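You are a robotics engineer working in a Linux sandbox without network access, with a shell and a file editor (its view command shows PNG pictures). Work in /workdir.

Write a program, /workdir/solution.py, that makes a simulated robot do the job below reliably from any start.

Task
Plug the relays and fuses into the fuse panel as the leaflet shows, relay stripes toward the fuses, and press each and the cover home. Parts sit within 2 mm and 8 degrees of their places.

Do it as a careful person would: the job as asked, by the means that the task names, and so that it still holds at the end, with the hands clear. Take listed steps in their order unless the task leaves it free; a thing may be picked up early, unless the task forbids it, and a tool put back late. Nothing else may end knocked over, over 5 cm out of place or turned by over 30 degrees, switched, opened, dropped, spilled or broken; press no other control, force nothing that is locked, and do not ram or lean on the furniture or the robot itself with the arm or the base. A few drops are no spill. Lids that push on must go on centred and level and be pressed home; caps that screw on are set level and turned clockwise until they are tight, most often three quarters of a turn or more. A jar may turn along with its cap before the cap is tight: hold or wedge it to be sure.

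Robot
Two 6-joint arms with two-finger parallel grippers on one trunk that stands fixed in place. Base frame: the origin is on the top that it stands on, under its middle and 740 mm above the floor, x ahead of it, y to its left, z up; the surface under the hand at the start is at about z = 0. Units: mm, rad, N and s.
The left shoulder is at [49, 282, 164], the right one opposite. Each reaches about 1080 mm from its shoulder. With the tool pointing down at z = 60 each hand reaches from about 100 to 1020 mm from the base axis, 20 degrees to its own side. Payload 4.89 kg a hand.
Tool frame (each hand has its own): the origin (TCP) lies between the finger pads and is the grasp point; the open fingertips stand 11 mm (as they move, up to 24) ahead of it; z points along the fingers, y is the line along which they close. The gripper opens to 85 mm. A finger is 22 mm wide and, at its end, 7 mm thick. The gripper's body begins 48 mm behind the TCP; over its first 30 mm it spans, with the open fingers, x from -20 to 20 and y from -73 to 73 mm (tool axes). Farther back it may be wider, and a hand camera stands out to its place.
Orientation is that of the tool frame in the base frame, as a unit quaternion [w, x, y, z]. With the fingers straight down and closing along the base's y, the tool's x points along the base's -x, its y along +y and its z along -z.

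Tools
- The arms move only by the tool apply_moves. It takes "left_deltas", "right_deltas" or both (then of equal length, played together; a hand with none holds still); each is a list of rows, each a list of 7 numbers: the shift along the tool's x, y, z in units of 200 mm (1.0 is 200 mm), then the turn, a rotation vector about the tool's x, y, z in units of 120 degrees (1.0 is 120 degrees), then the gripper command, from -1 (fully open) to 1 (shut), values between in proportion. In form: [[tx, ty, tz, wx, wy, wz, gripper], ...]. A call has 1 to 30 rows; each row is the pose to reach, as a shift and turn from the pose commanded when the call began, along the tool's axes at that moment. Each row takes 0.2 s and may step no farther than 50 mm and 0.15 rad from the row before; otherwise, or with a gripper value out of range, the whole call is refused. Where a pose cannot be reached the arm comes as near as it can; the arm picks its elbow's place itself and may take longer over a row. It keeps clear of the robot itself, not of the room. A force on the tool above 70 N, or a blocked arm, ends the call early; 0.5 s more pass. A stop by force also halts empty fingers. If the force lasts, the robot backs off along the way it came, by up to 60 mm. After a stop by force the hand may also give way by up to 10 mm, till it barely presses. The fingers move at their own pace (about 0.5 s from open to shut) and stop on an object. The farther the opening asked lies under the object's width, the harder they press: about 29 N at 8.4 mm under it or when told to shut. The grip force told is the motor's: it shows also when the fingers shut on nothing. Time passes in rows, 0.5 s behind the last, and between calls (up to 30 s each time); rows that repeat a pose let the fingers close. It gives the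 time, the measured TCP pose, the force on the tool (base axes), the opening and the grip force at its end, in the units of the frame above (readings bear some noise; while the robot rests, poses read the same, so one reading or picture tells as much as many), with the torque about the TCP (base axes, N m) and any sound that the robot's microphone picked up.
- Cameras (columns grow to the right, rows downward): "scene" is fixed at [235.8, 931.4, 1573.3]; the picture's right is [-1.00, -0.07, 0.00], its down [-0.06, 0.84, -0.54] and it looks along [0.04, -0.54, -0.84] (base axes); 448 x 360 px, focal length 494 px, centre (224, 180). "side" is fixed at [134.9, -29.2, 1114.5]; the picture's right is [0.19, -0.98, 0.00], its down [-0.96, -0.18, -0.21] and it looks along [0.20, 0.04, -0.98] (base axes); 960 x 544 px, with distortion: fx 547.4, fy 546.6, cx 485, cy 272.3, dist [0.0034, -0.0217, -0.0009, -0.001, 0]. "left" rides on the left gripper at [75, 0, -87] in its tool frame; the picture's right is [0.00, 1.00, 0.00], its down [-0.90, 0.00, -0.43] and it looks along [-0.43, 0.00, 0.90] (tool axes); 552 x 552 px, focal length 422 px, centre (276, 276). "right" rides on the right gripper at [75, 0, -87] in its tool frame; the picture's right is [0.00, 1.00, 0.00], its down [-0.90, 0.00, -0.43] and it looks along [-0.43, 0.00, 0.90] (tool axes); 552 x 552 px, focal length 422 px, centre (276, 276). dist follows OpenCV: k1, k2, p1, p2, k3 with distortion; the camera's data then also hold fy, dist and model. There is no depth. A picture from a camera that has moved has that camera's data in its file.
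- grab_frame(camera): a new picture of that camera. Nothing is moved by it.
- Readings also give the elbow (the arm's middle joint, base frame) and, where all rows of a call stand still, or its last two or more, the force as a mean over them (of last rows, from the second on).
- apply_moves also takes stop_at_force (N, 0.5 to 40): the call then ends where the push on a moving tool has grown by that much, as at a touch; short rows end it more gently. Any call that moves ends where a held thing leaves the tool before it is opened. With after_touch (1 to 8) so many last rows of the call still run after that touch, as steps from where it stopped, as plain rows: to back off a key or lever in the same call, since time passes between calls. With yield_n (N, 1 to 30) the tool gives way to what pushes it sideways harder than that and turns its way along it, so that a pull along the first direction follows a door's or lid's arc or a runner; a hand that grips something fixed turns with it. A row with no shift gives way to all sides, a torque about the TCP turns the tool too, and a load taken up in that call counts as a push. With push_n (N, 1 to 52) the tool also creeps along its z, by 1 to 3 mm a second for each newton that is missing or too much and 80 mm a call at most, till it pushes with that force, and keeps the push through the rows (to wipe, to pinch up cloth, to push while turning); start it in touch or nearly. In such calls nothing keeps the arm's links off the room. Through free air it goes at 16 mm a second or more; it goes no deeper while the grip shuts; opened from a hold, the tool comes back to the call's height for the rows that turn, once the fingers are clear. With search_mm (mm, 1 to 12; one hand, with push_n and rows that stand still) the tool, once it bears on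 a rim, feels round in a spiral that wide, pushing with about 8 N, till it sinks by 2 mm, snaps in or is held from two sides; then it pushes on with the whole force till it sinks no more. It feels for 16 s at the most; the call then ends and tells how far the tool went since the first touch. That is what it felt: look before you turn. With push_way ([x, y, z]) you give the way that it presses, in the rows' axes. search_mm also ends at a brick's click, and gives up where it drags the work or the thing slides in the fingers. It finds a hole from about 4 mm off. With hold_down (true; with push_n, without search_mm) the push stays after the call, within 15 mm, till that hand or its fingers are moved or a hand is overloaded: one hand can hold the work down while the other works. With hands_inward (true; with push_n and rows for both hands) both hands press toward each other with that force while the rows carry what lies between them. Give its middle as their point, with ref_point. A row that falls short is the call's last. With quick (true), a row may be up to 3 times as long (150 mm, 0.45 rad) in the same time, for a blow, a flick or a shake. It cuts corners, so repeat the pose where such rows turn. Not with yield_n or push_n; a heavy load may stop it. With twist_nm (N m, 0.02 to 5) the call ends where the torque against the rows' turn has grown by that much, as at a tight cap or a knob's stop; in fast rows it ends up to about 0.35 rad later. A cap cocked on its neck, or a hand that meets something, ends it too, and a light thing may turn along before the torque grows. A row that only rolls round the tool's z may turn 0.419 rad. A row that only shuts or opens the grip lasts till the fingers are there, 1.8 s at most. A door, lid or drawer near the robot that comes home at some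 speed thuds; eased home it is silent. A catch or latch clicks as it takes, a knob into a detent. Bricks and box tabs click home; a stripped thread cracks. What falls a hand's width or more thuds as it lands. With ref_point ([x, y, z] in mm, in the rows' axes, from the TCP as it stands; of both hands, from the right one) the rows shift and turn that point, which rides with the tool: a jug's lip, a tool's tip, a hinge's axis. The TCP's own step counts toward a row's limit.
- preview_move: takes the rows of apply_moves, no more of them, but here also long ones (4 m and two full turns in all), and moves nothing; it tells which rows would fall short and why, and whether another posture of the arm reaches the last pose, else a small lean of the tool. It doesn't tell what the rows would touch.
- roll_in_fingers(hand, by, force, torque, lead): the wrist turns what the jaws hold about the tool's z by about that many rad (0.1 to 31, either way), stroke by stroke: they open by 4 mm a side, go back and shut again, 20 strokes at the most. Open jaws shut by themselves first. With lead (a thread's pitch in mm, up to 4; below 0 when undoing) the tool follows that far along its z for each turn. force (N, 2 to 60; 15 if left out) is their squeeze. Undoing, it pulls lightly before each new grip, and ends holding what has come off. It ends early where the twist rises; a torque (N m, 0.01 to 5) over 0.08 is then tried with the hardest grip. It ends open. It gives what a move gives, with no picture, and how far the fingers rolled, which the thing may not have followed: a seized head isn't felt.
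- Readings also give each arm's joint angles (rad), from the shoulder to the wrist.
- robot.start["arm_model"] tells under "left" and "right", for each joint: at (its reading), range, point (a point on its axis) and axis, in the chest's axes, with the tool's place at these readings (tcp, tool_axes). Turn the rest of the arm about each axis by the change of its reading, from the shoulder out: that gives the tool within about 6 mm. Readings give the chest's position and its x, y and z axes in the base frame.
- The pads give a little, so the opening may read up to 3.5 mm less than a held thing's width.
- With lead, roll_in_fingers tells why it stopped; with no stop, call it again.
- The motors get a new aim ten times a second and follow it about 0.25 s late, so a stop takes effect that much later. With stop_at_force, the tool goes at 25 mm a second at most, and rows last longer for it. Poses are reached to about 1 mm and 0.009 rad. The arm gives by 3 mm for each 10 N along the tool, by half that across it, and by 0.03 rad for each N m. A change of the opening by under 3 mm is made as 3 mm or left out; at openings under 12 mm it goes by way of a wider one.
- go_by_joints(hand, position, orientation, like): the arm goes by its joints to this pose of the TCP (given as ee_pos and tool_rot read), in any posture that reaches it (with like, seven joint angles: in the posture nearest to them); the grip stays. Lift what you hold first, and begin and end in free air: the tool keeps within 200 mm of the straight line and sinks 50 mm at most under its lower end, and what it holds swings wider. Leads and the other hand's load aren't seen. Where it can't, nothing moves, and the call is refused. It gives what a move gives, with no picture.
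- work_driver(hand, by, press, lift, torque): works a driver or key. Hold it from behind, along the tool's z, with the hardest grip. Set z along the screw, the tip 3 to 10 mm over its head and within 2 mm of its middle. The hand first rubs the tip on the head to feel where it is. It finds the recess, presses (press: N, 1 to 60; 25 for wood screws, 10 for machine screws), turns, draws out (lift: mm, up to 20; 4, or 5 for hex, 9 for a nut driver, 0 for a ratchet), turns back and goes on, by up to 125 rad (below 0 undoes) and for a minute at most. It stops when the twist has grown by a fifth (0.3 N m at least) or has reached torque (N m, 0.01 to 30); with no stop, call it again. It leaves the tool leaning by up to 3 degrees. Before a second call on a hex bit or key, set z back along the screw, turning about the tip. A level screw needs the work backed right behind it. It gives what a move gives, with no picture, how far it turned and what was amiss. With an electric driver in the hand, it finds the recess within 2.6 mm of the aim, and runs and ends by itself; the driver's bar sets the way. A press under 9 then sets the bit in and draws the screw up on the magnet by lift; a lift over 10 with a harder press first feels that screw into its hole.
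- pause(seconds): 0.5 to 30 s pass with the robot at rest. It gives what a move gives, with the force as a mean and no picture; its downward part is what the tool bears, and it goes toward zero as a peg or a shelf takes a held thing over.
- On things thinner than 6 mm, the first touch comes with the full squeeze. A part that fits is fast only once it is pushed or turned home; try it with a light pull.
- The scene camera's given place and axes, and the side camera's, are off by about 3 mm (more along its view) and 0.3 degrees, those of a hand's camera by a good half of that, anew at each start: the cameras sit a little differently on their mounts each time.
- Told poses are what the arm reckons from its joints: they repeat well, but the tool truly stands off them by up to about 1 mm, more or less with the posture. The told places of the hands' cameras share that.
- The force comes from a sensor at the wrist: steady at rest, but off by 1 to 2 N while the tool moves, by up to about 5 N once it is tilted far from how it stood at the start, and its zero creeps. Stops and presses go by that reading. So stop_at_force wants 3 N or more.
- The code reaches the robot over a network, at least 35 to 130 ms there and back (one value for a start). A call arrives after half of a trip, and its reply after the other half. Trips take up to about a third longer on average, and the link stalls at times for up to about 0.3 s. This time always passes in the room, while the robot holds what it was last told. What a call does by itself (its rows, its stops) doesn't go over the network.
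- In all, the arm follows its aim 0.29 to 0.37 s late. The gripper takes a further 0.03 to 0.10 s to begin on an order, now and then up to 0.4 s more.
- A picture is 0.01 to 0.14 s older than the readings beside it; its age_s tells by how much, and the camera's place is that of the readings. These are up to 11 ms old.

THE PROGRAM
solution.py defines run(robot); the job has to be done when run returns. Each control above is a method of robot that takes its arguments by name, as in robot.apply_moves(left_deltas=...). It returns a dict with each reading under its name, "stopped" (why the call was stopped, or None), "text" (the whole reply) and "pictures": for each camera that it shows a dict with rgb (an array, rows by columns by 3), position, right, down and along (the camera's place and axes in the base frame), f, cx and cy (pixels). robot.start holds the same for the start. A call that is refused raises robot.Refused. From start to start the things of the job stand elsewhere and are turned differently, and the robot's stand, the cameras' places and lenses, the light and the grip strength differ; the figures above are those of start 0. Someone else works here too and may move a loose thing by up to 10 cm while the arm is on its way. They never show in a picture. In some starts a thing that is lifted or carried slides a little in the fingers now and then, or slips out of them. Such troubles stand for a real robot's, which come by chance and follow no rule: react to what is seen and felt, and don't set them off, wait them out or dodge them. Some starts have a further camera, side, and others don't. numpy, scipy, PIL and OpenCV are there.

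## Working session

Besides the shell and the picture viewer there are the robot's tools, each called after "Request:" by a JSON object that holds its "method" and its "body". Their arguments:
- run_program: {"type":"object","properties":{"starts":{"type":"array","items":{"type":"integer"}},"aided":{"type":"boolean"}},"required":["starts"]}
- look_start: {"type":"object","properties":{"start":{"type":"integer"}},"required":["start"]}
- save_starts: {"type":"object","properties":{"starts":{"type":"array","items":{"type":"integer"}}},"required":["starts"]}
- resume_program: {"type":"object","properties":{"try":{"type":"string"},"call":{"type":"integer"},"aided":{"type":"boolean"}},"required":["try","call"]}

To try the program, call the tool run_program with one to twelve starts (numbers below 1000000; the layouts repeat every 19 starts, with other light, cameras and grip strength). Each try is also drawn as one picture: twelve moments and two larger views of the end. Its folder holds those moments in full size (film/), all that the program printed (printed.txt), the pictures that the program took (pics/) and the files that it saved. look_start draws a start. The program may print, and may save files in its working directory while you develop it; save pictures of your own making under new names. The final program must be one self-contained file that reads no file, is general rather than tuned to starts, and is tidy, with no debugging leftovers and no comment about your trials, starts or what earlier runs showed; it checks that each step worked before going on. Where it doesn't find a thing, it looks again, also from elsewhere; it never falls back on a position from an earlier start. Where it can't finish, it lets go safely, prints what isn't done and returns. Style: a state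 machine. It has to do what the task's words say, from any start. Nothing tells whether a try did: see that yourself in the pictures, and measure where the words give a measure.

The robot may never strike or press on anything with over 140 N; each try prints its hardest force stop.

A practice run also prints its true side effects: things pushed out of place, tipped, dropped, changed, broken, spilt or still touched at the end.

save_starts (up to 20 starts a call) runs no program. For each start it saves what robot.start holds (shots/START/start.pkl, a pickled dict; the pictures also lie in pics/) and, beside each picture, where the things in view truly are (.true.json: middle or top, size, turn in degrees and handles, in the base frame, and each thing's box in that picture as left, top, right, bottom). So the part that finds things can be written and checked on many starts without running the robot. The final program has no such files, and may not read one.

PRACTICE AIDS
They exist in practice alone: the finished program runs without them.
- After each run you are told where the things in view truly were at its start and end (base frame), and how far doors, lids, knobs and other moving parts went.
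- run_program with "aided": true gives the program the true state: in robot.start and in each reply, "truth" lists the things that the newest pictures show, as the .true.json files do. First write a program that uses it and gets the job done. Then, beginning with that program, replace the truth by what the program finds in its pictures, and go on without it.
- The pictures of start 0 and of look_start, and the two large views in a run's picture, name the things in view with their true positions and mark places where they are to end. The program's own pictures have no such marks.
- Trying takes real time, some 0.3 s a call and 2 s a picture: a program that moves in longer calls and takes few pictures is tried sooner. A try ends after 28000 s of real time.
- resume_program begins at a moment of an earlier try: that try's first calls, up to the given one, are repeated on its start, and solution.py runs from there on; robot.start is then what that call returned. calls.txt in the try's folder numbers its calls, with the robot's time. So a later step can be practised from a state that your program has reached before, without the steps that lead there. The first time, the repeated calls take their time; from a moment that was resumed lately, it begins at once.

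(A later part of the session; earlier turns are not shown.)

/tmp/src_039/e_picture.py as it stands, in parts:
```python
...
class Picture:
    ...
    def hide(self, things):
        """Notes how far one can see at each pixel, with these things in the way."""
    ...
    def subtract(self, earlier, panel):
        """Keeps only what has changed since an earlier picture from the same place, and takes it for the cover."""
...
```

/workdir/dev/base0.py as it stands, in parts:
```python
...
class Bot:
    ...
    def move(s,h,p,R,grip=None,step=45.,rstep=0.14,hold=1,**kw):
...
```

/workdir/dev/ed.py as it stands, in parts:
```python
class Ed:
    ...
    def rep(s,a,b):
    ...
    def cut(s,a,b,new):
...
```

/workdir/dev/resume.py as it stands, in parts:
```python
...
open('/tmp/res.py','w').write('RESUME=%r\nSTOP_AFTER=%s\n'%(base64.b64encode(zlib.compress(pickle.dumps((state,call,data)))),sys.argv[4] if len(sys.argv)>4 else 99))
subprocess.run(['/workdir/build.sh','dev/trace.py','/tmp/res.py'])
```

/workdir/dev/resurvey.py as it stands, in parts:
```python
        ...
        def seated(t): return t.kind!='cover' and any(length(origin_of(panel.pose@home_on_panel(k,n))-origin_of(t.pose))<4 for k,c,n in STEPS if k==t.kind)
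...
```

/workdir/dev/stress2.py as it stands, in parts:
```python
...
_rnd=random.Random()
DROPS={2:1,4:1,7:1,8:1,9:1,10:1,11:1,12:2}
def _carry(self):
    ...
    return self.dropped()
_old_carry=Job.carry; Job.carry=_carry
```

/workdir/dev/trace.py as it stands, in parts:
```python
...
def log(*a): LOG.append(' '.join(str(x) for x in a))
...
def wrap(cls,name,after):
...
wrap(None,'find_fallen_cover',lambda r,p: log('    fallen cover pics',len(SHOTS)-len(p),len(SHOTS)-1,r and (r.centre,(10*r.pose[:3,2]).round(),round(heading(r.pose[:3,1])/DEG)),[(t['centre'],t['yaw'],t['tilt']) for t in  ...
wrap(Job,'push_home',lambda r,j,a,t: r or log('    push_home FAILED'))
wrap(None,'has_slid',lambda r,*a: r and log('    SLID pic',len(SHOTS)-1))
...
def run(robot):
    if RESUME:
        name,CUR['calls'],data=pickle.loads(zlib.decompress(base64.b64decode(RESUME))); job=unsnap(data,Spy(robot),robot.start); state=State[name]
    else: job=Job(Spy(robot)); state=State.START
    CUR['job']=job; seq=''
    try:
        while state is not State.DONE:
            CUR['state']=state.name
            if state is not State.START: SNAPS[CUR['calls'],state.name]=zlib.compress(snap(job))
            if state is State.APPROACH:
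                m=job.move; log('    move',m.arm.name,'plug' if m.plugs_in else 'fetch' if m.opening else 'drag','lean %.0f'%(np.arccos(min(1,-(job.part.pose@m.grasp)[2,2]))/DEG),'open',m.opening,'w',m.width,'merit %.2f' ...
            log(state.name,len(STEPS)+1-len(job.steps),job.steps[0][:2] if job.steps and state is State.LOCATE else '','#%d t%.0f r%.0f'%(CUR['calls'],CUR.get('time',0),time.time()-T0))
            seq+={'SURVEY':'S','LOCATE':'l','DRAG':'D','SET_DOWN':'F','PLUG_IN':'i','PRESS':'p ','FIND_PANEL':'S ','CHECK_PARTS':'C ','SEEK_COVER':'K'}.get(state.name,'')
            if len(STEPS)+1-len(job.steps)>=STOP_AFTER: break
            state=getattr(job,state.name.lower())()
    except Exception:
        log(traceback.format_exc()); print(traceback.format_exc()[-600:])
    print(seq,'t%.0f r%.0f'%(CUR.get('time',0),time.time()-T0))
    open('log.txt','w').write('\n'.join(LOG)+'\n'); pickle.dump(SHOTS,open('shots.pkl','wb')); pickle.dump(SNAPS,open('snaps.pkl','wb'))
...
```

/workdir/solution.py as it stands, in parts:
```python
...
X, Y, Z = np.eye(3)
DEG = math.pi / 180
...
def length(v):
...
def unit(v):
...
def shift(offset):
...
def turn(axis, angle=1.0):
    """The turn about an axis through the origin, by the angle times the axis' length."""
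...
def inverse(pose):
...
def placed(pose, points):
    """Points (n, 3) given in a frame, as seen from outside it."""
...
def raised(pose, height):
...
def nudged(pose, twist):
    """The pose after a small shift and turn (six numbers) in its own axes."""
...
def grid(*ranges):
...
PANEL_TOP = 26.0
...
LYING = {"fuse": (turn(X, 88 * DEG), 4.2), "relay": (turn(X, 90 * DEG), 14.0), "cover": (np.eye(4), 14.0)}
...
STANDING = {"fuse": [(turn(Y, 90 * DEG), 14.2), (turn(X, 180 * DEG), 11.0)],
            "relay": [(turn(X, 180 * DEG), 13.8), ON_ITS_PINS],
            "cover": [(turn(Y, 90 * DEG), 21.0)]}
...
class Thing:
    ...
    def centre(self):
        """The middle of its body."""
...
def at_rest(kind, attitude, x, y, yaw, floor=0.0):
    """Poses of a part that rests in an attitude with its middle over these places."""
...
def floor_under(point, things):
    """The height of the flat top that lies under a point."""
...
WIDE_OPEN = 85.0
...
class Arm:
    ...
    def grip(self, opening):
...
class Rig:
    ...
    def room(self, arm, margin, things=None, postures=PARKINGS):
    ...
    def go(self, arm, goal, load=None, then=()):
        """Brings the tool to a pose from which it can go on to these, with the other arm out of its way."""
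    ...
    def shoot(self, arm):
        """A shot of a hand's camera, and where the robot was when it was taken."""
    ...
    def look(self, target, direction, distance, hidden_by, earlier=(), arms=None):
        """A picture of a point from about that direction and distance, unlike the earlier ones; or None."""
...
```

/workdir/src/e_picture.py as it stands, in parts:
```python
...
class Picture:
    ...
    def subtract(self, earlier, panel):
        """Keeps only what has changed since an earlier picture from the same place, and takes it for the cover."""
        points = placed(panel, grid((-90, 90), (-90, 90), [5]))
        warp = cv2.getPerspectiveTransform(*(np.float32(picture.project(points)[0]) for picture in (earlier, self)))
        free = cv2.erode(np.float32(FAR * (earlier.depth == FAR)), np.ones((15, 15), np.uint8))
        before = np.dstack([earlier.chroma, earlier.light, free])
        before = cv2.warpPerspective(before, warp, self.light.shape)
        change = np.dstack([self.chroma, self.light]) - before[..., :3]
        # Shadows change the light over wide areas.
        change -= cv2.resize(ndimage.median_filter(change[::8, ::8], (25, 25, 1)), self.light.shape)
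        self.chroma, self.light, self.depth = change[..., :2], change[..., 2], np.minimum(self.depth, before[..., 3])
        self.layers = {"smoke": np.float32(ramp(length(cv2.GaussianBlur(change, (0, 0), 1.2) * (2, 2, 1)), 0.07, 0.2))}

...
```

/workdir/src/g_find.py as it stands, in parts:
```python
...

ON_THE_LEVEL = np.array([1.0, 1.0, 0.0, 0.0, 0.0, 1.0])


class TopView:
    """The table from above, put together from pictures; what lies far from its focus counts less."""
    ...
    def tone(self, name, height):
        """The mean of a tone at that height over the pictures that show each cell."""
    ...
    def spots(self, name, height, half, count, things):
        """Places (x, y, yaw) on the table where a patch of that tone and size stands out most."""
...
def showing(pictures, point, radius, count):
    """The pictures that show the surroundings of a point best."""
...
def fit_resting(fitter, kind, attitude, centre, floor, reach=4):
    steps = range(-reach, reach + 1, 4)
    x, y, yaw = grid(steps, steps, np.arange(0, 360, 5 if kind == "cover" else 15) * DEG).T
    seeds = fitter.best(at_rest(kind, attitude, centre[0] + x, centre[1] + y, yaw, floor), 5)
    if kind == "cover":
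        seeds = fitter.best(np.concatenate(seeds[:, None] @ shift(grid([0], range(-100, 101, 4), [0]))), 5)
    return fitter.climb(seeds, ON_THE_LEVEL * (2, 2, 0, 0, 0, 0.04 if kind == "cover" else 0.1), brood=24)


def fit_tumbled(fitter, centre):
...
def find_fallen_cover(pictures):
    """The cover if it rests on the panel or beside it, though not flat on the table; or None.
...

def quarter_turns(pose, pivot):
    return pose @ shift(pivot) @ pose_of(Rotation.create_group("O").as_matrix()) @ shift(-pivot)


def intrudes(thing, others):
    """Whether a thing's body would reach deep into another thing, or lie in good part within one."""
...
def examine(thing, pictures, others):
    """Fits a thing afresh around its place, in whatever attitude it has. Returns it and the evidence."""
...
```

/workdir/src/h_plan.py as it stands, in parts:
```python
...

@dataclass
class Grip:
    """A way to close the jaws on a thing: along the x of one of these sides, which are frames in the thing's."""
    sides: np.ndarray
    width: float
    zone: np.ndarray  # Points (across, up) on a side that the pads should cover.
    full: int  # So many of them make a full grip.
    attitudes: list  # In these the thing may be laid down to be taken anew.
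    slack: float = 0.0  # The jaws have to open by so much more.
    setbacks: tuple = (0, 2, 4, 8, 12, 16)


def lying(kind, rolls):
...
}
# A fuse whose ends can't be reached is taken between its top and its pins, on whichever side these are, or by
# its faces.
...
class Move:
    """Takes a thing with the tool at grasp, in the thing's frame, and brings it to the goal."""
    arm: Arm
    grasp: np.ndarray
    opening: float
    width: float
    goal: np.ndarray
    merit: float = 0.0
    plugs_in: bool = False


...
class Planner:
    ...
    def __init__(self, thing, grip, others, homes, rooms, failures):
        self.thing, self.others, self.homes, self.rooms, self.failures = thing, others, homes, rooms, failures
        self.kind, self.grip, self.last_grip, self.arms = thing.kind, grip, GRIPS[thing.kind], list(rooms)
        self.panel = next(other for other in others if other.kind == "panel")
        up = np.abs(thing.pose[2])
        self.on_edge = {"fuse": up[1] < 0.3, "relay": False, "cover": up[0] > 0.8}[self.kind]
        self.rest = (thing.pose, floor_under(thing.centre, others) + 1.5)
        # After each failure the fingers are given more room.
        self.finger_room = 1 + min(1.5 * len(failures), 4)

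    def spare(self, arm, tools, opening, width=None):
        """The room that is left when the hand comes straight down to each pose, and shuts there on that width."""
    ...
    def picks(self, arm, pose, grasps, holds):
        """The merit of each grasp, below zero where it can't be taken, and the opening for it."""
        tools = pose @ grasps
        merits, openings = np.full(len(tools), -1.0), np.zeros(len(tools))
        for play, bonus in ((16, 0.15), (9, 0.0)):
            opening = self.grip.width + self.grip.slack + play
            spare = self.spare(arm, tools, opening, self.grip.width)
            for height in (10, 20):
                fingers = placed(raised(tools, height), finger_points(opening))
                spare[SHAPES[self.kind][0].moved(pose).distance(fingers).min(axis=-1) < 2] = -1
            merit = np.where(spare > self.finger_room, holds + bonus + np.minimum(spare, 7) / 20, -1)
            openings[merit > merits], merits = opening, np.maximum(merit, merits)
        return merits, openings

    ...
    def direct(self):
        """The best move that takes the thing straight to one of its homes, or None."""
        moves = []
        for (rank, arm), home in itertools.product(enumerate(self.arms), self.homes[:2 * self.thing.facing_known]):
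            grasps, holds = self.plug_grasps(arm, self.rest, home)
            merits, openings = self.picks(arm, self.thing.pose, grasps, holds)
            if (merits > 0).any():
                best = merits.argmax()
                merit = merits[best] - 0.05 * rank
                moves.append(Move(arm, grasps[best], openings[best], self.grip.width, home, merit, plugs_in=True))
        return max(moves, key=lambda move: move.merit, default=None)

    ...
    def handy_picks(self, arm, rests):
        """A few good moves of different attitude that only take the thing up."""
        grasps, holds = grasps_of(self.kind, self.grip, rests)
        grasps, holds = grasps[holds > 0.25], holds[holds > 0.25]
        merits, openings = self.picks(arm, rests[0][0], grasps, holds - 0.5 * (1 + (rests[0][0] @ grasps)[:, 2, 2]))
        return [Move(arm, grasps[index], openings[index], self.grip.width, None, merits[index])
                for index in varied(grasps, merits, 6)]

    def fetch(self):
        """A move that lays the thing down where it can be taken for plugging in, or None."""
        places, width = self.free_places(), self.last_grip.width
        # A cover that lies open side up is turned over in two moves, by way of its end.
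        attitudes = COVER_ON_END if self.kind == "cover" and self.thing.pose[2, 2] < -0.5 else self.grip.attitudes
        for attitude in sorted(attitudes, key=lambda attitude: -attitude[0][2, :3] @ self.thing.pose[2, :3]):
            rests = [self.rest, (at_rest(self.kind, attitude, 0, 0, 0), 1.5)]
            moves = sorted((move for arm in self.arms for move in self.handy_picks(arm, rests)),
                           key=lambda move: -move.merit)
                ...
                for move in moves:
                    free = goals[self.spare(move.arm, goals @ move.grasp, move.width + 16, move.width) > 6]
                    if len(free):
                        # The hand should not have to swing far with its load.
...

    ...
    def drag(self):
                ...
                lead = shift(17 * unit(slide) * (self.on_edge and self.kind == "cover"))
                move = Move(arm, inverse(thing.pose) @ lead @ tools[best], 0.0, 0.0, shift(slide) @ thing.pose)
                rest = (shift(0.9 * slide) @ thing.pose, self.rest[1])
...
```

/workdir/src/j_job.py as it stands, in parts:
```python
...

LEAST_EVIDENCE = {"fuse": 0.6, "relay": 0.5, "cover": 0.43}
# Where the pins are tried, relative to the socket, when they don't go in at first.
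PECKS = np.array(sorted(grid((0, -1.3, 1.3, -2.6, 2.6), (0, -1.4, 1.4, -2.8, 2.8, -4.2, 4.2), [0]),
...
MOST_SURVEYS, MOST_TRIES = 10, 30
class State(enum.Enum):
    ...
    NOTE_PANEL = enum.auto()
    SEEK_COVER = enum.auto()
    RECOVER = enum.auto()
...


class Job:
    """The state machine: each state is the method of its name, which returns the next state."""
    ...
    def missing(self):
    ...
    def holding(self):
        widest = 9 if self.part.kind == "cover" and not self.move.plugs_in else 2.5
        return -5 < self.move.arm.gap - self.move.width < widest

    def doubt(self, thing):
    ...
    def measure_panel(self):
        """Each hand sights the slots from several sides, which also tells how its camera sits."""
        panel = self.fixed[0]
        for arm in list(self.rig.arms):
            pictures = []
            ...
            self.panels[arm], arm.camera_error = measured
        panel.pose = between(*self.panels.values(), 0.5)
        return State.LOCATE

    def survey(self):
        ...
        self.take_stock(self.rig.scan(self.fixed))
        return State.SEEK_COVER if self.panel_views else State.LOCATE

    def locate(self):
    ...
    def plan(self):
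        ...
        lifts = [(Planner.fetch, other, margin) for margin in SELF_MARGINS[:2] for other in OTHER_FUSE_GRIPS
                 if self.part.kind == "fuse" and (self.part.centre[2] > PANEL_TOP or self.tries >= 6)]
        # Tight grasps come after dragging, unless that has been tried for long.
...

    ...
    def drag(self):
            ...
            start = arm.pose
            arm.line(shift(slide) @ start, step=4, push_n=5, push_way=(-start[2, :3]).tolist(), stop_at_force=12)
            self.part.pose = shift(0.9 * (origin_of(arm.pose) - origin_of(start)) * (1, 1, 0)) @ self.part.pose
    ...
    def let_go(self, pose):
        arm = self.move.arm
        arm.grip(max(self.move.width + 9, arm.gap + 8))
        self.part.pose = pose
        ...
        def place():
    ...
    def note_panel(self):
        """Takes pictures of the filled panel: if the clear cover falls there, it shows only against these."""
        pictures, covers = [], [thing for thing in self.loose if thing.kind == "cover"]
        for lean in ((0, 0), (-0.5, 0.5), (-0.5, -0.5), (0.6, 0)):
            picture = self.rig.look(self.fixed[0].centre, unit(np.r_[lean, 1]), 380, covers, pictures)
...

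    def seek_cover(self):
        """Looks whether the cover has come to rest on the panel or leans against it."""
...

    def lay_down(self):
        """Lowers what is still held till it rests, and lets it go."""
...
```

```bash
cd /workdir; cat > /tmp/e2.py <<'E'
exec(open('/workdir/dev/ed.py').read())
with Ed('src/h_plan.py') as e:
    e.rep('''    slack: float = 0.0  # The jaws have to open by so much more.
    setbacks: tuple = (0, 2, 4, 8, 12, 16)
''','''    setbacks: tuple = (0, 2, 4, 8, 12, 16)  # By so much the fingertips may stay behind their deepest place.
    slack: float = 0.0  # By so much the width is uncertain.
    dip: float = 0.0  # By so much the fingers go deeper than is safe, to graze the support.
''')
    e.cut("# A fuse whose ends can't",'@dataclass\nclass Move','''# A fuse that has fallen among the parts on the panel is taken from any two sides if it lies flat, or by its faces.
OTHER_FUSE_GRIPS = [
    Grip(shift(-11 * Z) @ turn(Y, np.arange(0, 180, 15) * DEG), 34.0, grid((-0.7, 0, 0.7), (-8, -4, 4, 8)), 30,
         lying("fuse", [0, 180]), setbacks=(0,), slack=14.0, dip=1.8),
    Grip(turn(Z, [90 * DEG]), 8.4, grid(np.linspace(-13, 13, 9), np.linspace(-21, -1, 7)), 30, STANDING["fuse"],
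         setbacks=(0, 4, 8, 12, 16, 18, 20, 21, 22)),
]


''')
    e.rep('''    grasp: np.ndarray
    opening: float
    width: float
''','''    grip: Grip
    grasp: np.ndarray
    opening: float
''')
    e.rep('''        # After each failure the fingers are given more room.
        self.finger_room = 1 + min(1.5 * len(failures), 4)
''','''        # After each failure the fingers are given more room at their sides.
        self.caution = min(1.5 * len(failures), 4)
''')
    e.rep('spare = self.spare(arm, tools, opening, self.grip.width)','spare = self.spare(arm, raised(tools, self.caution), opening, self.grip.width)')
    e.rep('np.where(spare > self.finger_room,','np.where(spare > 1 + self.caution,')
    e.rep('Move(arm, grasps[best], openings[best], self.grip.width, home, merit, plugs_in=True)','Move(arm, self.grip, grasps[best], openings[best], home, merit, plugs_in=True)')
    e.rep('Move(arm, grasps[index], openings[index], self.grip.width, None, merits[index])','Move(arm, self.grip, grasps[index] @ shift(self.grip.dip * Z), openings[index], None, merits[index])')
    e.rep('''                    free = goals[self.spare(move.arm, goals @ move.grasp, move.width + 16, move.width) > 6]
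''','''                    tools = raised(goals @ move.grasp, self.grip.dip)
                    free = goals[self.spare(move.arm, tools, self.grip.width + 16, self.grip.width) > 6]
''')
    e.rep('Move(arm, inverse(thing.pose) @ lead @ tools[best], 0.0, 0.0, shift(slide)','Move(arm, self.grip, inverse(thing.pose) @ lead @ tools[best], 0.0, shift(slide)')
with Ed('src/g_find.py') as e:
    e.rep('''def quarter_turns(pose, pivot):''','''def find_fallen_relay(colour, changes, pictures, things):
    """The relay if it rests on the panel, where it may look as grey as that; or None."""
    found, height = [], PANEL_TOP + LYING["relay"][1]
    for x, y, _ in TopView(changes).spots("smoke", height, (11, 11), 6, []):
        relay = Thing("relay", at_rest("relay", LYING["relay"], x, y, 0.0, PANEL_TOP), colour)
        near = showing(pictures, relay.centre, 12, 4)
        if near and floor_under(relay.centre, things) > PANEL_TOP - 1:
            relay, evidence = examine(relay, near, things)
            if evidence > LEAST_EVIDENCE["relay"] and not intrudes(relay, things):
                found.append((evidence, relay))
    return max(found, key=lambda candidate: candidate[0], default=(0, None))[1]


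def quarter_turns(pose, pivot):''')
    e.rep('''ON_THE_LEVEL = np.array([1.0, 1.0, 0.0, 0.0, 0.0, 1.0])
''','''ON_THE_LEVEL = np.array([1.0, 1.0, 0.0, 0.0, 0.0, 1.0])
LEAST_EVIDENCE = {"fuse": 0.6, "relay": 0.47, "cover": 0.43}
''')
with Ed('src/e_picture.py') as e:
    e.rep('''"""Keeps only what has changed since an earlier picture from the same place, and takes it for the cover."""''','''"""Keeps only what has changed since an earlier picture from the same place, in the cover's tone."""''')
with Ed('src/j_job.py') as e:
    e.rep('''LEAST_EVIDENCE = {"fuse": 0.6, "relay": 0.5, "cover": 0.43}
''','')
    e.rep('SEEK_COVER = enum','SEARCH_PANEL = enum')
    e.rep('''        widest = 9 if self.part.kind == "cover" and not self.move.plugs_in else 2.5
        return -5 < self.move.arm.gap - self.move.width < widest
''','''        grip, widest = self.move.grip, 9 if self.part.kind == "cover" and not self.move.plugs_in else 2.5
        return -5 - grip.slack < self.move.arm.gap - grip.width < widest + grip.slack
''')
    e.rep('arm.grip(max(self.move.width + 9, arm.gap + 8))','arm.grip(max(self.move.grip.width + 9, arm.gap + 8))')
    e.rep('''                 if self.part.kind == "fuse" and (self.part.centre[2] > PANEL_TOP or self.tries >= 6)]''','''                 if self.part.kind == "fuse" and self.part.centre[2] > PANEL_TOP]''')
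    e.rep('tolist(), stop_at_force=12)','tolist(), stop_at_force=15)')
    e.cut('''        panel = self.fixed[0]
        for arm in list(self.rig.arms):''','''        panel.pose = between''','''        panel, self.panel_views = self.fixed[0], []
        for arm in list(self.rig.arms):
            pictures = []
            for y, lean in ((0, (-0.2, 0)), (-60, (0, 0.45)), (0, (0.45, 0)), (60, (0, -0.45))):
                target = placed(panel.pose, y * Y[None])[0]
                picture = self.rig.look(target, unit(np.r_[lean, 1]), 230, [], pictures, [arm])
                if picture:
                    pictures.append(picture)
                    self.panel_views.append((arm, arm.aim, picture))
            measured = measure_panel(pictures, panel.pose)
            if measured is None:
                return State.FIND_PANEL
            self.panels[arm], arm.camera_error = measured
            for picture in pictures:
                picture.camera = nudged(picture.told, arm.camera_error)
''')
    e.rep('''        return State.SEEK_COVER if self.panel_views else State.LOCATE
''','''        kind = self.steps[0][0]
        return State.SEARCH_PANEL if kind == "cover" or kind == "relay" and self.fell_at is not None else State.LOCATE
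''')
    e.rep('''        pictures, covers = [], [thing for thing in self.loose if thing.kind == "cover"]
''','''        pictures, self.panel_views, covers = [], [], [thing for thing in self.loose if thing.kind == "cover"]
''')
    e.cut('    def seek_cover(self):','    def lay_down(self):','''    def search_panel(self):
        """Compares the panel with its earlier pictures, to see whether the cover or a relay has fallen on it."""
        (kind, colour, _), pictures, changes = self.steps[0], [], []
        for arm, tool, earlier in self.panel_views:
            arm.opening = WIDE_OPEN
            if self.rig.go(arm, tool):
                if kind == "relay":
                    earlier.hide(self.seated.values())
                exposure = self.rig.shoot(arm)
                pictures.append(self.rig.picture(arm, self.fixed, exposure))
                changes.append(self.rig.picture(arm, [], exposure))
                changes[-1].subtract(earlier, self.fixed[0].pose)
        part = find_fallen_cover(changes) if kind == "cover" else find_fallen_relay(colour, changes, pictures, self.fixed)
        if part is None:
            return State.LOCATE
        namesakes = [thing for thing in self.loose if thing.name == part.name]
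        twins = [thing for thing in namesakes if length(thing.centre - part.centre) > 21]
        self.rig.things = ([thing for thing in self.rig.things if thing not in namesakes]
                           + twins[:self.missing.count(part.name) - 1] + [part])
        self.part, self.doubted = part, part.centre
        return State.PLAN

''')
with Ed('dev/trace.py') as e:
    e.rep("'w',m.width,","'w',m.grip.width,")
    e.rep("'SEEK_COVER':'K'","'SEARCH_PANEL':'K'")
    e.rep("wrap(Job,'push_home'","wrap(None,'find_fallen_relay',lambda r,*a: log('    fallen relay',r and r.centre))\nwrap(Job,'push_home'")
with Ed('dev/evalpanel.py') as e:
    e.rep('m.width','m.grip.width')
E
python3 /tmp/e2.py; ./build.sh; awk 'length>120' solution.py; export OMP_NUM_THREADS=1; (timeout 400 python3 dev/evalpanel.py "[5,17,18,21,23,33,38,39]" > /tmp/a.txt 2>&1 &); timeout 400 python3 dev/evalpanel.py "[43,45,46,48,52,56,0,9]" > /tmp/b.txt 2>&1; sleep 2; cat /tmp/a.txt /tmp/b.txt | sed 's/  */ /g'
```

```text
        part = find_fallen_cover(changes) if kind == "cover" else find_fallen_relay(colour, changes, pictures, self.fixed)
5 L9 n11 [ 2. -47.] att0 z[ 3. -9. 0.] F34 lean2 (5s) up0.0
17 L10 n12 [ 6. -29.] att0 z[10. -2. 0.] F34 lean2 (5s) up0.0
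18 L13 n9 [ -2. -83.] att0 z[9. 4. 0.] F34 lean2 (4s) up0.0
21 L3 n11 [-6. 34.] att1 z[4. 9. 0.] F34 lean2 (5s) up0.0
23 L0 n11 [ 9. -34.] att1 z[10. -0. 0.] D[-10. 17.] lean36 (8s) F29 lean3 (3s) up0.0
33 L13 n9 [-45. -85.] att1 z[8. 6. 0.] F34 lean2 (5s) up0.0
38 L3 n9 [ 2. 27.] att1 z[-8. 6. 0.] F34 lean2 (4s) up0.0
39 L18 n10 [-20. 46.] att0 z[10. -1. 0.] D[ 13. -15.] lean0 (10s) F29 lean2 (3s) up0.0
43 L6 n10 [ -8. -11.] att1 z[ -3. -10. 0.] F34 lean2 (5s) up0.0
45 L18 n10 [26. 69.] att2 z[-10. -1. 0.] D[-20. 0.] lean0 (16s) F8 lean5 (12s) up0.0
46 L6 n12 [ 1. 55.] att0 z[-7. -7. 0.] F34 lean2 (4s) up0.0
48 L1 n9 [-41. -5.] att1 z[7. 7. 0.] F34 lean2 (6s) up0.0
52 L18 n10 [ 2. -109.] att1 z[-3. 9. 0.] F34 lean2 (5s) up0.0
56 L4 n11 [-30. -47.] att1 z[-10. 2. 0.] F34 lean2 (6s) up0.0
0 L13 n10 [ 4. 96.] att2 z[ 4. -9. 0.] D[-12. -33.] lean0 (16s) F8 lean15 (9s) up0.0
9 L5 n12 [10. 61.] att3 z[ -0. 0. -10.] D[-17. -10.] lean0 (11s) D[20. -3.] lean0 (14s) D[-20. 3.] lean0 (11s) D[20. -3.] lean0 (14s) D[-20. 3.] lean0 (13s) FAIL
```

```bash
cd /workdir; python3 - <<'E'
exec(open('/workdir/dev/ed.py').read())
with Ed('src/j_job.py') as e:
    e.rep('''        part = find_fallen_cover(changes) if kind == "cover" else find_fallen_relay(colour, changes, pictures, self.fixed)
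''','''        if kind == "cover":
            part = find_fallen_cover(changes)
        else:
            part = find_fallen_relay(colour, changes, pictures, self.fixed)
''')
with Ed('dev/stress2.py') as e:
    e.rep("DROPS={2:1,4:1,7:1,8:1,9:1,10:1,11:1,12:2}","DROPS={1:1,4:2,9:1,10:1,11:1,12:2}")
    e.rep("_old_carry=Job.carry;","MOST_SURVEYS,MOST_TRIES=6,20\n_old_carry=Job.carry;")
E
./build.sh dev/trace.py dev/stress2.py; awk 'length>120' src/*.py
```

```text
(no output)
```

Request:
{"method": "run_program", "body": {"starts": [242,243,244,245,246,247], "aided": true}}

```text
start 242: the program did not end by itself; ended at 425 s after 216 calls; force stops 0; side effects: none; picture: runs/041_start242/film.png
truly, at the start (base frame, mm): black relay middle [255.0, 393.0, 14.0], turned 4.0 degrees; blue relay middle [417.0, 353.0, 14.0], turned -138.0 degrees; black relay middle [193.0, -87.0, 14.0], turned 108.0 degrees; white relay middle [361.0, 418.0, 14.0], turned -132.0 degrees; blue relay middle [225.0, 212.0, 14.0], turned 166.0 degrees; green fuse middle [122.0, -291.0, 4.0], turned -10.0 degrees; yellow fuse middle [447.0, -202.0, 4.0], turned 92.0 degrees; red fuse middle [270.0, -170.0, 4.0], turned -34.0 degrees; green fuse middle [251.0, -438.0, 4.0], turned 122.0 degrees; orange fuse middle [72.0, -120.0, 4.0], turned 28.0 degrees; blue fuse middle [437.0, -142.0, 4.0], turned 1.0 degrees; yellow fuse middle [191.0, -320.0, 4.0], turned -134.0 degrees; orange fuse middle [484.0, -391.0, 4.0], turned 167.0 degrees; fuse cover middle [443.0, 14.0, 14.0], turned 85.0 degrees; leaflet middle [630.0, -21.0, 133.0], turned -92.0 degrees; relay block middle [320.0, 275.0, 11.0], turned -90.0 degrees
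truly, at the end (base frame, mm): black relay middle [354.0, 86.0, 34.0], turned -90.0 degrees; blue relay middle [417.0, 353.0, 14.0], turned -138.0 degrees; black relay middle [304.0, -54.0, 40.0], turned 100.0 degrees; white relay middle [361.0, 418.0, 14.0], turned -132.0 degrees; blue relay middle [225.0, 212.0, 14.0], turned 166.0 degrees; green fuse middle [122.0, -291.0, 4.0], turned -10.0 degrees; yellow fuse middle [447.0, -202.0, 4.0], turned 92.0 degrees; red fuse middle [270.0, -170.0, 4.0], turned -34.0 degrees; green fuse middle [251.0, -438.0, 4.0], turned 122.0 degrees; orange fuse middle [72.0, -120.0, 4.0], turned 28.0 degrees; blue fuse middle [437.0, -142.0, 4.0], turned 1.0 degrees; yellow fuse middle [191.0, -320.0, 4.0], turned -134.0 degrees; orange fuse middle [484.0, -391.0, 4.0], turned 167.0 degrees; fuse cover middle [443.0, 14.0, 14.0], turned 85.0 degrees; leaflet middle [630.0, -21.0, 133.0], turned -92.0 degrees; fuse block middle [320.0, -285.0, 11.0], turned -90.0 degrees

start 243: the program ran to its end; ended at 4690 s after 1929 calls; force stops 1, the hardest at 70 N; side effects: none; picture: runs/041_start243/film.png
truly, at the start (base frame, mm): black relay middle [468.0, 268.0, 14.0], turned 127.0 degrees; blue relay middle [426.0, 389.0, 14.0], turned 99.0 degrees; black relay middle [222.0, 107.0, 14.0], turned -7.0 degrees; white relay middle [294.0, 408.0, 14.0], turned 132.0 degrees; blue relay middle [502.0, 174.0, 14.0], turned -135.0 degrees; green fuse middle [493.0, -156.0, 4.0], turned -125.0 degrees; yellow fuse middle [281.0, -455.0, 4.0], turned -16.0 degrees; red fuse middle [426.0, -207.0, 4.0], turned 153.0 degrees; green fuse middle [475.0, -436.0, 4.0], turned 52.0 degrees; orange fuse middle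 [200.0, -155.0, 4.0], turned -143.0 degrees; blue fuse middle [374.0, -425.0, 4.0], turned 67.0 degrees; yellow fuse middle [336.0, -188.0, 4.0], turned 5.0 degrees; orange fuse middle [498.0, -241.0, 4.0], turned 105.0 degrees; fuse cover middle [410.0, -32.0, 14.0], turned 87.0 degrees; leaflet middle [639.0, -10.0, 133.0], turned -90.0 degrees; relay block middle [320.0, 275.0, 11.0], turned -90.0 degrees
truly, at the end (base frame, mm): black relay middle [354.0, 86.0, 34.0], turned -90.0 degrees; blue relay middle [354.0, -106.0, 34.0], turned -90.0 degrees; black relay middle [354.0, -10.0, 34.0], turned -90.0 degrees; white relay middle [354.0, -58.0, 34.0], turned -90.0 degrees; blue relay middle [354.0, 38.0, 34.0], turned -90.0 degrees; green fuse middle [290.0, 3.0, 31.0], turned 90.0 degrees; yellow fuse middle [290.0, 57.0, 31.0], turned -90.0 degrees; red fuse middle [290.0, 30.0, 31.0], turned -90.0 degrees; green fuse middle [290.0, 84.0, 31.0], turned 90.0 degrees; orange fuse middle [290.0, -24.0, 31.0], turned -90.0 degrees; blue fuse middle [290.0, -51.0, 31.0], turned -90.0 degrees; yellow fuse middle [290.0, -78.0, 31.0], turned 90.0 degrees; orange fuse middle [290.0, -105.0, 31.0], turned 90.0 degrees; fuse cover middle [290.0, -10.0, 40.0], turned -90.0 degrees
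All parts and the cover are pressed home.
S lFlip lSKFlip lip lip lFlSKlSKlip lFlip lDlFlip lip lFlip lSllFlip lSlFlFlip lSlDlFlip lSlFlFlSlFlDlFlip C lDlip lSKFlFlip  t4690 r3012

start 244: the program ran to its end; ended at 4109 s after 1852 calls; force stops 0; side effects: none; picture: runs/041_start244/film.png
truly, at the start (base frame, mm): black relay middle [252.0, 68.0, 14.0], turned -150.0 degrees; blue relay middle [359.0, 120.0, 14.0], turned -7.0 degrees; black relay middle [293.0, 366.0, 14.0], turned -69.0 degrees; white relay middle [351.0, 366.0, 14.0], turned -53.0 degrees; blue relay middle [467.0, 199.0, 14.0], turned 14.0 degrees; green fuse middle [508.0, -372.0, 4.0], turned 99.0 degrees; yellow fuse middle [521.0, -303.0, 4.0], turned 52.0 degrees; red fuse middle [530.0, -242.0, 4.0], turned 24.0 degrees; green fuse middle [206.0, -131.0, 4.0], turned 113.0 degrees; orange fuse middle [205.0, -367.0, 4.0], turned 167.0 degrees; blue fuse middle [423.0, -242.0, 4.0], turned -11.0 degrees; yellow fuse middle [234.0, -224.0, 4.0], turned 125.0 degrees; orange fuse middle [175.0, -255.0, 4.0], turned 107.0 degrees; fuse cover middle [502.0, -4.0, 14.0], turned -79.0 degrees; leaflet middle [688.0, -88.0, 133.0], turned -87.0 degrees; fuse block middle [370.0, -335.0, 11.0], turned -90.0 degrees
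truly, at the end (base frame, mm): black relay middle [404.0, -60.0, 34.0], turned -90.0 degrees; blue relay middle [404.0, -12.0, 34.0], turned -90.0 degrees; black relay middle [404.0, 36.0, 34.0], turned -90.0 degrees; white relay middle [404.0, -108.0, 34.0], turned -90.0 degrees; blue relay middle [404.0, -156.0, 34.0], turned -90.0 degrees; green fuse middle [340.0, 35.0, 31.0], turned 90.0 degrees; yellow fuse middle [340.0, 8.0, 31.0], turned -90.0 degrees; red fuse middle [340.0, -19.0, 31.0], turned -90.0 degrees; green fuse middle [340.0, -46.0, 31.0], turned 90.0 degrees; orange fuse middle [340.0, -73.0, 31.0], turned 90.0 degrees; blue fuse middle [340.0, -100.0, 31.0], turned -90.0 degrees; yellow fuse middle [340.0, -127.0, 31.0], turned 90.0 degrees; orange fuse middle [340.0, -154.0, 31.0], turned -90.0 degrees; fuse cover middle [340.0, -60.0, 40.0], turned -90.0 degrees
All parts and the cover are pressed home.
S lip lSKlFlip lDlip lip lSKlSKlSKlSKlFlip lip lip lip lip lSlip lFlSlSlFlip lSlFlip lDlFlSlFlSlFlFlip C lip  t4109 r3368

start 245: the program ran to its end; ended at 4593 s after 2305 calls; force stops 0; side effects: none; picture: runs/041_start245/film.png
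truly, at the start (base frame, mm): black relay middle [397.0, 357.0, 14.0], turned -23.0 degrees; blue relay middle [451.0, 177.0, 14.0], turned -101.0 degrees; black relay middle [248.0, 260.0, 14.0], turned 140.0 degrees; white relay middle [295.0, 152.0, 14.0], turned 89.0 degrees; blue relay middle [461.0, 299.0, 14.0], turned 37.0 degrees; green fuse middle [537.0, -336.0, 4.0], turned 48.0 degrees; yellow fuse middle [201.0, -93.0, 4.0], turned 25.0 degrees; red fuse middle [188.0, -250.0, 4.0], turned 118.0 degrees; green fuse middle [486.0, -234.0, 4.0], turned 170.0 degrees; orange fuse middle [219.0, -342.0, 4.0], turned 126.0 degrees; blue fuse middle [518.0, -153.0, 4.0], turned 10.0 degrees; yellow fuse middle [543.0, -390.0, 4.0], turned -2.0 degrees; orange fuse middle [269.0, -234.0, 4.0], turned 159.0 degrees; fuse cover middle [482.0, -1.0, 14.0], turned 103.0 degrees; leaflet middle [689.0, -60.0, 133.0], turned -90.0 degrees; relay block middle [355.0, 253.0, 11.0], turned -94.0 degrees
truly, at the end (base frame, mm): black relay middle [404.0, 36.0, 34.0], turned -90.0 degrees; blue relay middle [404.0, -156.0, 34.0], turned -90.0 degrees; black relay middle [404.0, -60.0, 34.0], turned -90.0 degrees; white relay middle [404.0, -108.0, 34.0], turned -90.0 degrees; blue relay middle [404.0, -12.0, 34.0], turned -90.0 degrees; green fuse middle [340.0, -47.0, 31.0], turned -90.0 degrees; yellow fuse middle [340.0, 7.0, 31.0], turned -90.0 degrees; red fuse middle [340.0, -20.0, 31.0], turned 90.0 degrees; green fuse middle [340.0, 34.0, 31.0], turned 90.0 degrees; orange fuse middle [340.0, -154.0, 31.0], turned 90.0 degrees; blue fuse middle [340.0, -101.0, 31.0], turned -90.0 degrees; yellow fuse middle [340.0, -128.0, 31.0], turned -90.0 degrees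; orange fuse middle [340.0, -74.0, 31.0], turned -90.0 degrees; fuse cover middle [343.0, -52.0, 40.0], turned -90.0 degrees
Not done: cover
S lDlip lFlSKFlip lip lip lFlip lFlip liFlFlip lFlip lip lSlFlip lSlFlip lFlSlSlFlip lSlFlSlDlFlip C lip ip ip ip iFlSKDlSKDlSKDlSKDlSKDlSKDlS t4593 r3081

start 246: the program ran to its end; ended at 3220 s after 1596 calls; force stops 0; side effects: none; picture: runs/041_start246/film.png
truly, at the start (base frame, mm): black relay middle [465.0, 361.0, 14.0], turned -99.0 degrees; blue relay middle [253.0, 129.0, 14.0], turned 113.0 degrees; black relay middle [381.0, 192.0, 20.0], turned 62.0 degrees; white relay middle [280.0, 278.0, 14.0], turned -75.0 degrees; blue relay middle [272.0, 184.0, 14.0], turned 12.0 degrees; green fuse middle [220.0, 26.0, 4.0], turned -164.0 degrees; yellow fuse middle [222.0, -348.0, 4.0], turned 46.0 degrees; red fuse middle [312.0, -345.0, 4.0], turned 41.0 degrees; green fuse middle [217.0, -232.0, 4.0], turned 5.0 degrees; orange fuse middle [454.0, -362.0, 4.0], turned 119.0 degrees; blue fuse middle [523.0, -327.0, 4.0], turned 160.0 degrees; yellow fuse middle [507.0, -266.0, 4.0], turned 4.0 degrees; orange fuse middle [226.0, -49.0, 4.0], turned 15.0 degrees; fuse cover middle [498.0, 107.0, 14.0], turned -106.0 degrees; fuse block middle [370.0, -235.0, 11.0], turned -90.0 degrees; leaflet middle [669.0, -17.0, 133.0], turned -90.0 degrees
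truly, at the end (base frame, mm): black relay middle [404.0, 136.0, 34.0], turned -90.0 degrees; blue relay middle [404.0, 88.0, 34.0], turned -90.0 degrees; black relay middle [404.0, 40.0, 34.0], turned -90.0 degrees; white relay middle [404.0, -8.0, 34.0], turned -90.0 degrees; blue relay middle [404.0, -56.0, 34.0], turned -90.0 degrees; green fuse middle [340.0, 53.0, 31.0], turned 90.0 degrees; yellow fuse middle [340.0, -28.0, 31.0], turned -90.0 degrees; red fuse middle [340.0, 80.0, 31.0], turned -90.0 degrees; green fuse middle [340.0, 134.0, 31.0], turned -90.0 degrees; orange fuse middle [340.0, 26.0, 31.0], turned 90.0 degrees; blue fuse middle [340.0, -1.0, 31.0], turned 90.0 degrees; yellow fuse middle [340.0, 107.0, 31.0], turned -90.0 degrees; orange fuse middle [340.0, -55.0, 31.0], turned 90.0 degrees; fuse cover middle [340.0, 40.0, 40.0], turned -90.0 degrees
All parts and the cover are pressed home.
S lip lFlip lip lip lDlSKllSKlip lip lFlip lFlip lip lSlFlip lSlFlDlip lFlSlFlip lSllFlSlFlDlDlDlDlDlip C lip  t3220 r2265

start 247: the program ran to its end; ended at 4753 s after 2127 calls; force stops 0; side effects: none; picture: runs/041_start247/film.png
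truly, at the start (base frame, mm): black relay middle [465.0, 181.0, 14.0], turned -152.0 degrees; blue relay middle [427.0, 326.0, 14.0], turned 172.0 degrees; black relay middle [245.0, -14.0, 14.0], turned -23.0 degrees; white relay middle [342.0, 341.0, 14.0], turned -77.0 degrees; blue relay middle [450.0, -43.0, 14.0], turned -96.0 degrees; green fuse middle [578.0, -408.0, 4.0], turned 40.0 degrees; yellow fuse middle [463.0, -305.0, 4.0], turned 83.0 degrees; red fuse middle [490.0, -213.0, 4.0], turned 171.0 degrees; green fuse middle [228.0, -402.0, 4.0], turned 140.0 degrees; orange fuse middle [276.0, -193.0, 4.0], turned 7.0 degrees; blue fuse middle [286.0, -268.0, 4.0], turned -105.0 degrees; yellow fuse middle [467.0, -435.0, 4.0], turned -102.0 degrees; orange fuse middle [234.0, -111.0, 4.0], turned -159.0 degrees; fuse cover middle [514.0, -44.0, 14.0], turned -90.0 degrees; leaflet middle [665.0, -2.0, 133.0], turned -89.0 degrees; relay block middle [344.0, 224.0, 11.0], turned -91.0 degrees
truly, at the end (base frame, mm): black relay middle [404.0, 36.0, 34.0], turned -90.0 degrees; blue relay middle [404.0, -12.0, 34.0], turned -90.0 degrees; black relay middle [404.0, -60.0, 34.0], turned -90.0 degrees; white relay middle [404.0, -108.0, 34.0], turned -89.0 degrees; blue relay middle [404.0, -156.0, 34.0], turned -90.0 degrees; green fuse middle [340.0, 35.0, 31.0], turned 90.0 degrees; yellow fuse middle [340.0, 8.0, 31.0], turned 90.0 degrees; red fuse middle [340.0, -19.0, 31.0], turned 90.0 degrees; green fuse middle [340.0, -46.0, 31.0], turned -90.0 degrees; orange fuse middle [340.0, -154.0, 31.0], turned -90.0 degrees; blue fuse middle [340.0, -100.0, 31.0], turned 90.0 degrees; yellow fuse middle [340.0, -127.0, 31.0], turned 90.0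 degrees; orange fuse middle [340.0, -73.0, 31.0], turned 90.0 degrees; fuse cover middle [340.0, -60.0, 40.0], turned -90.0 degrees
All parts and the cover are pressed home.
S lip lSKlFlSKFlFlip lFlip lDllDlSKlip lSKlFlSKFlFlSKlip lip lip lip lip lFlSlFlip lFlSlFlip lSlSlFlip lDlFlSlFlFlSlFlip C lip  t4753 r3527
```

```bash
cd /workdir; ls runs | tail -12; ls runs/041_start242; cat runs/041_start242/printed.txt | tail -20; tail -15 runs/041_start242/calls.txt; tail -30 runs/041_start242/log.txt | cut -c1-250
```

```text
040_start236
040_start237
040_start238
040_start239
040_start240
040_start241
041_start242
041_start243
041_start244
041_start245
041_start246
041_start247
calls.txt
film
film.png
pics
printed.txt
solution.py
202 394.0 s apply_moves
203 394.1 s preview_move
204 398.4 s apply_moves
205 398.4 s grab_frame
206 398.8 s preview_move
207 404.1 s apply_moves
208 404.2 s grab_frame
209 404.5 s preview_move
210 409.0 s apply_moves
211 409.1 s grab_frame
212 409.4 s preview_move
213 414.9 s apply_moves
214 420.4 s apply_moves
215 424.7 s apply_moves
216 424.8 s grab_frametail: cannot open 'runs/041_start242/log.txt' for reading: No such file or directory
```

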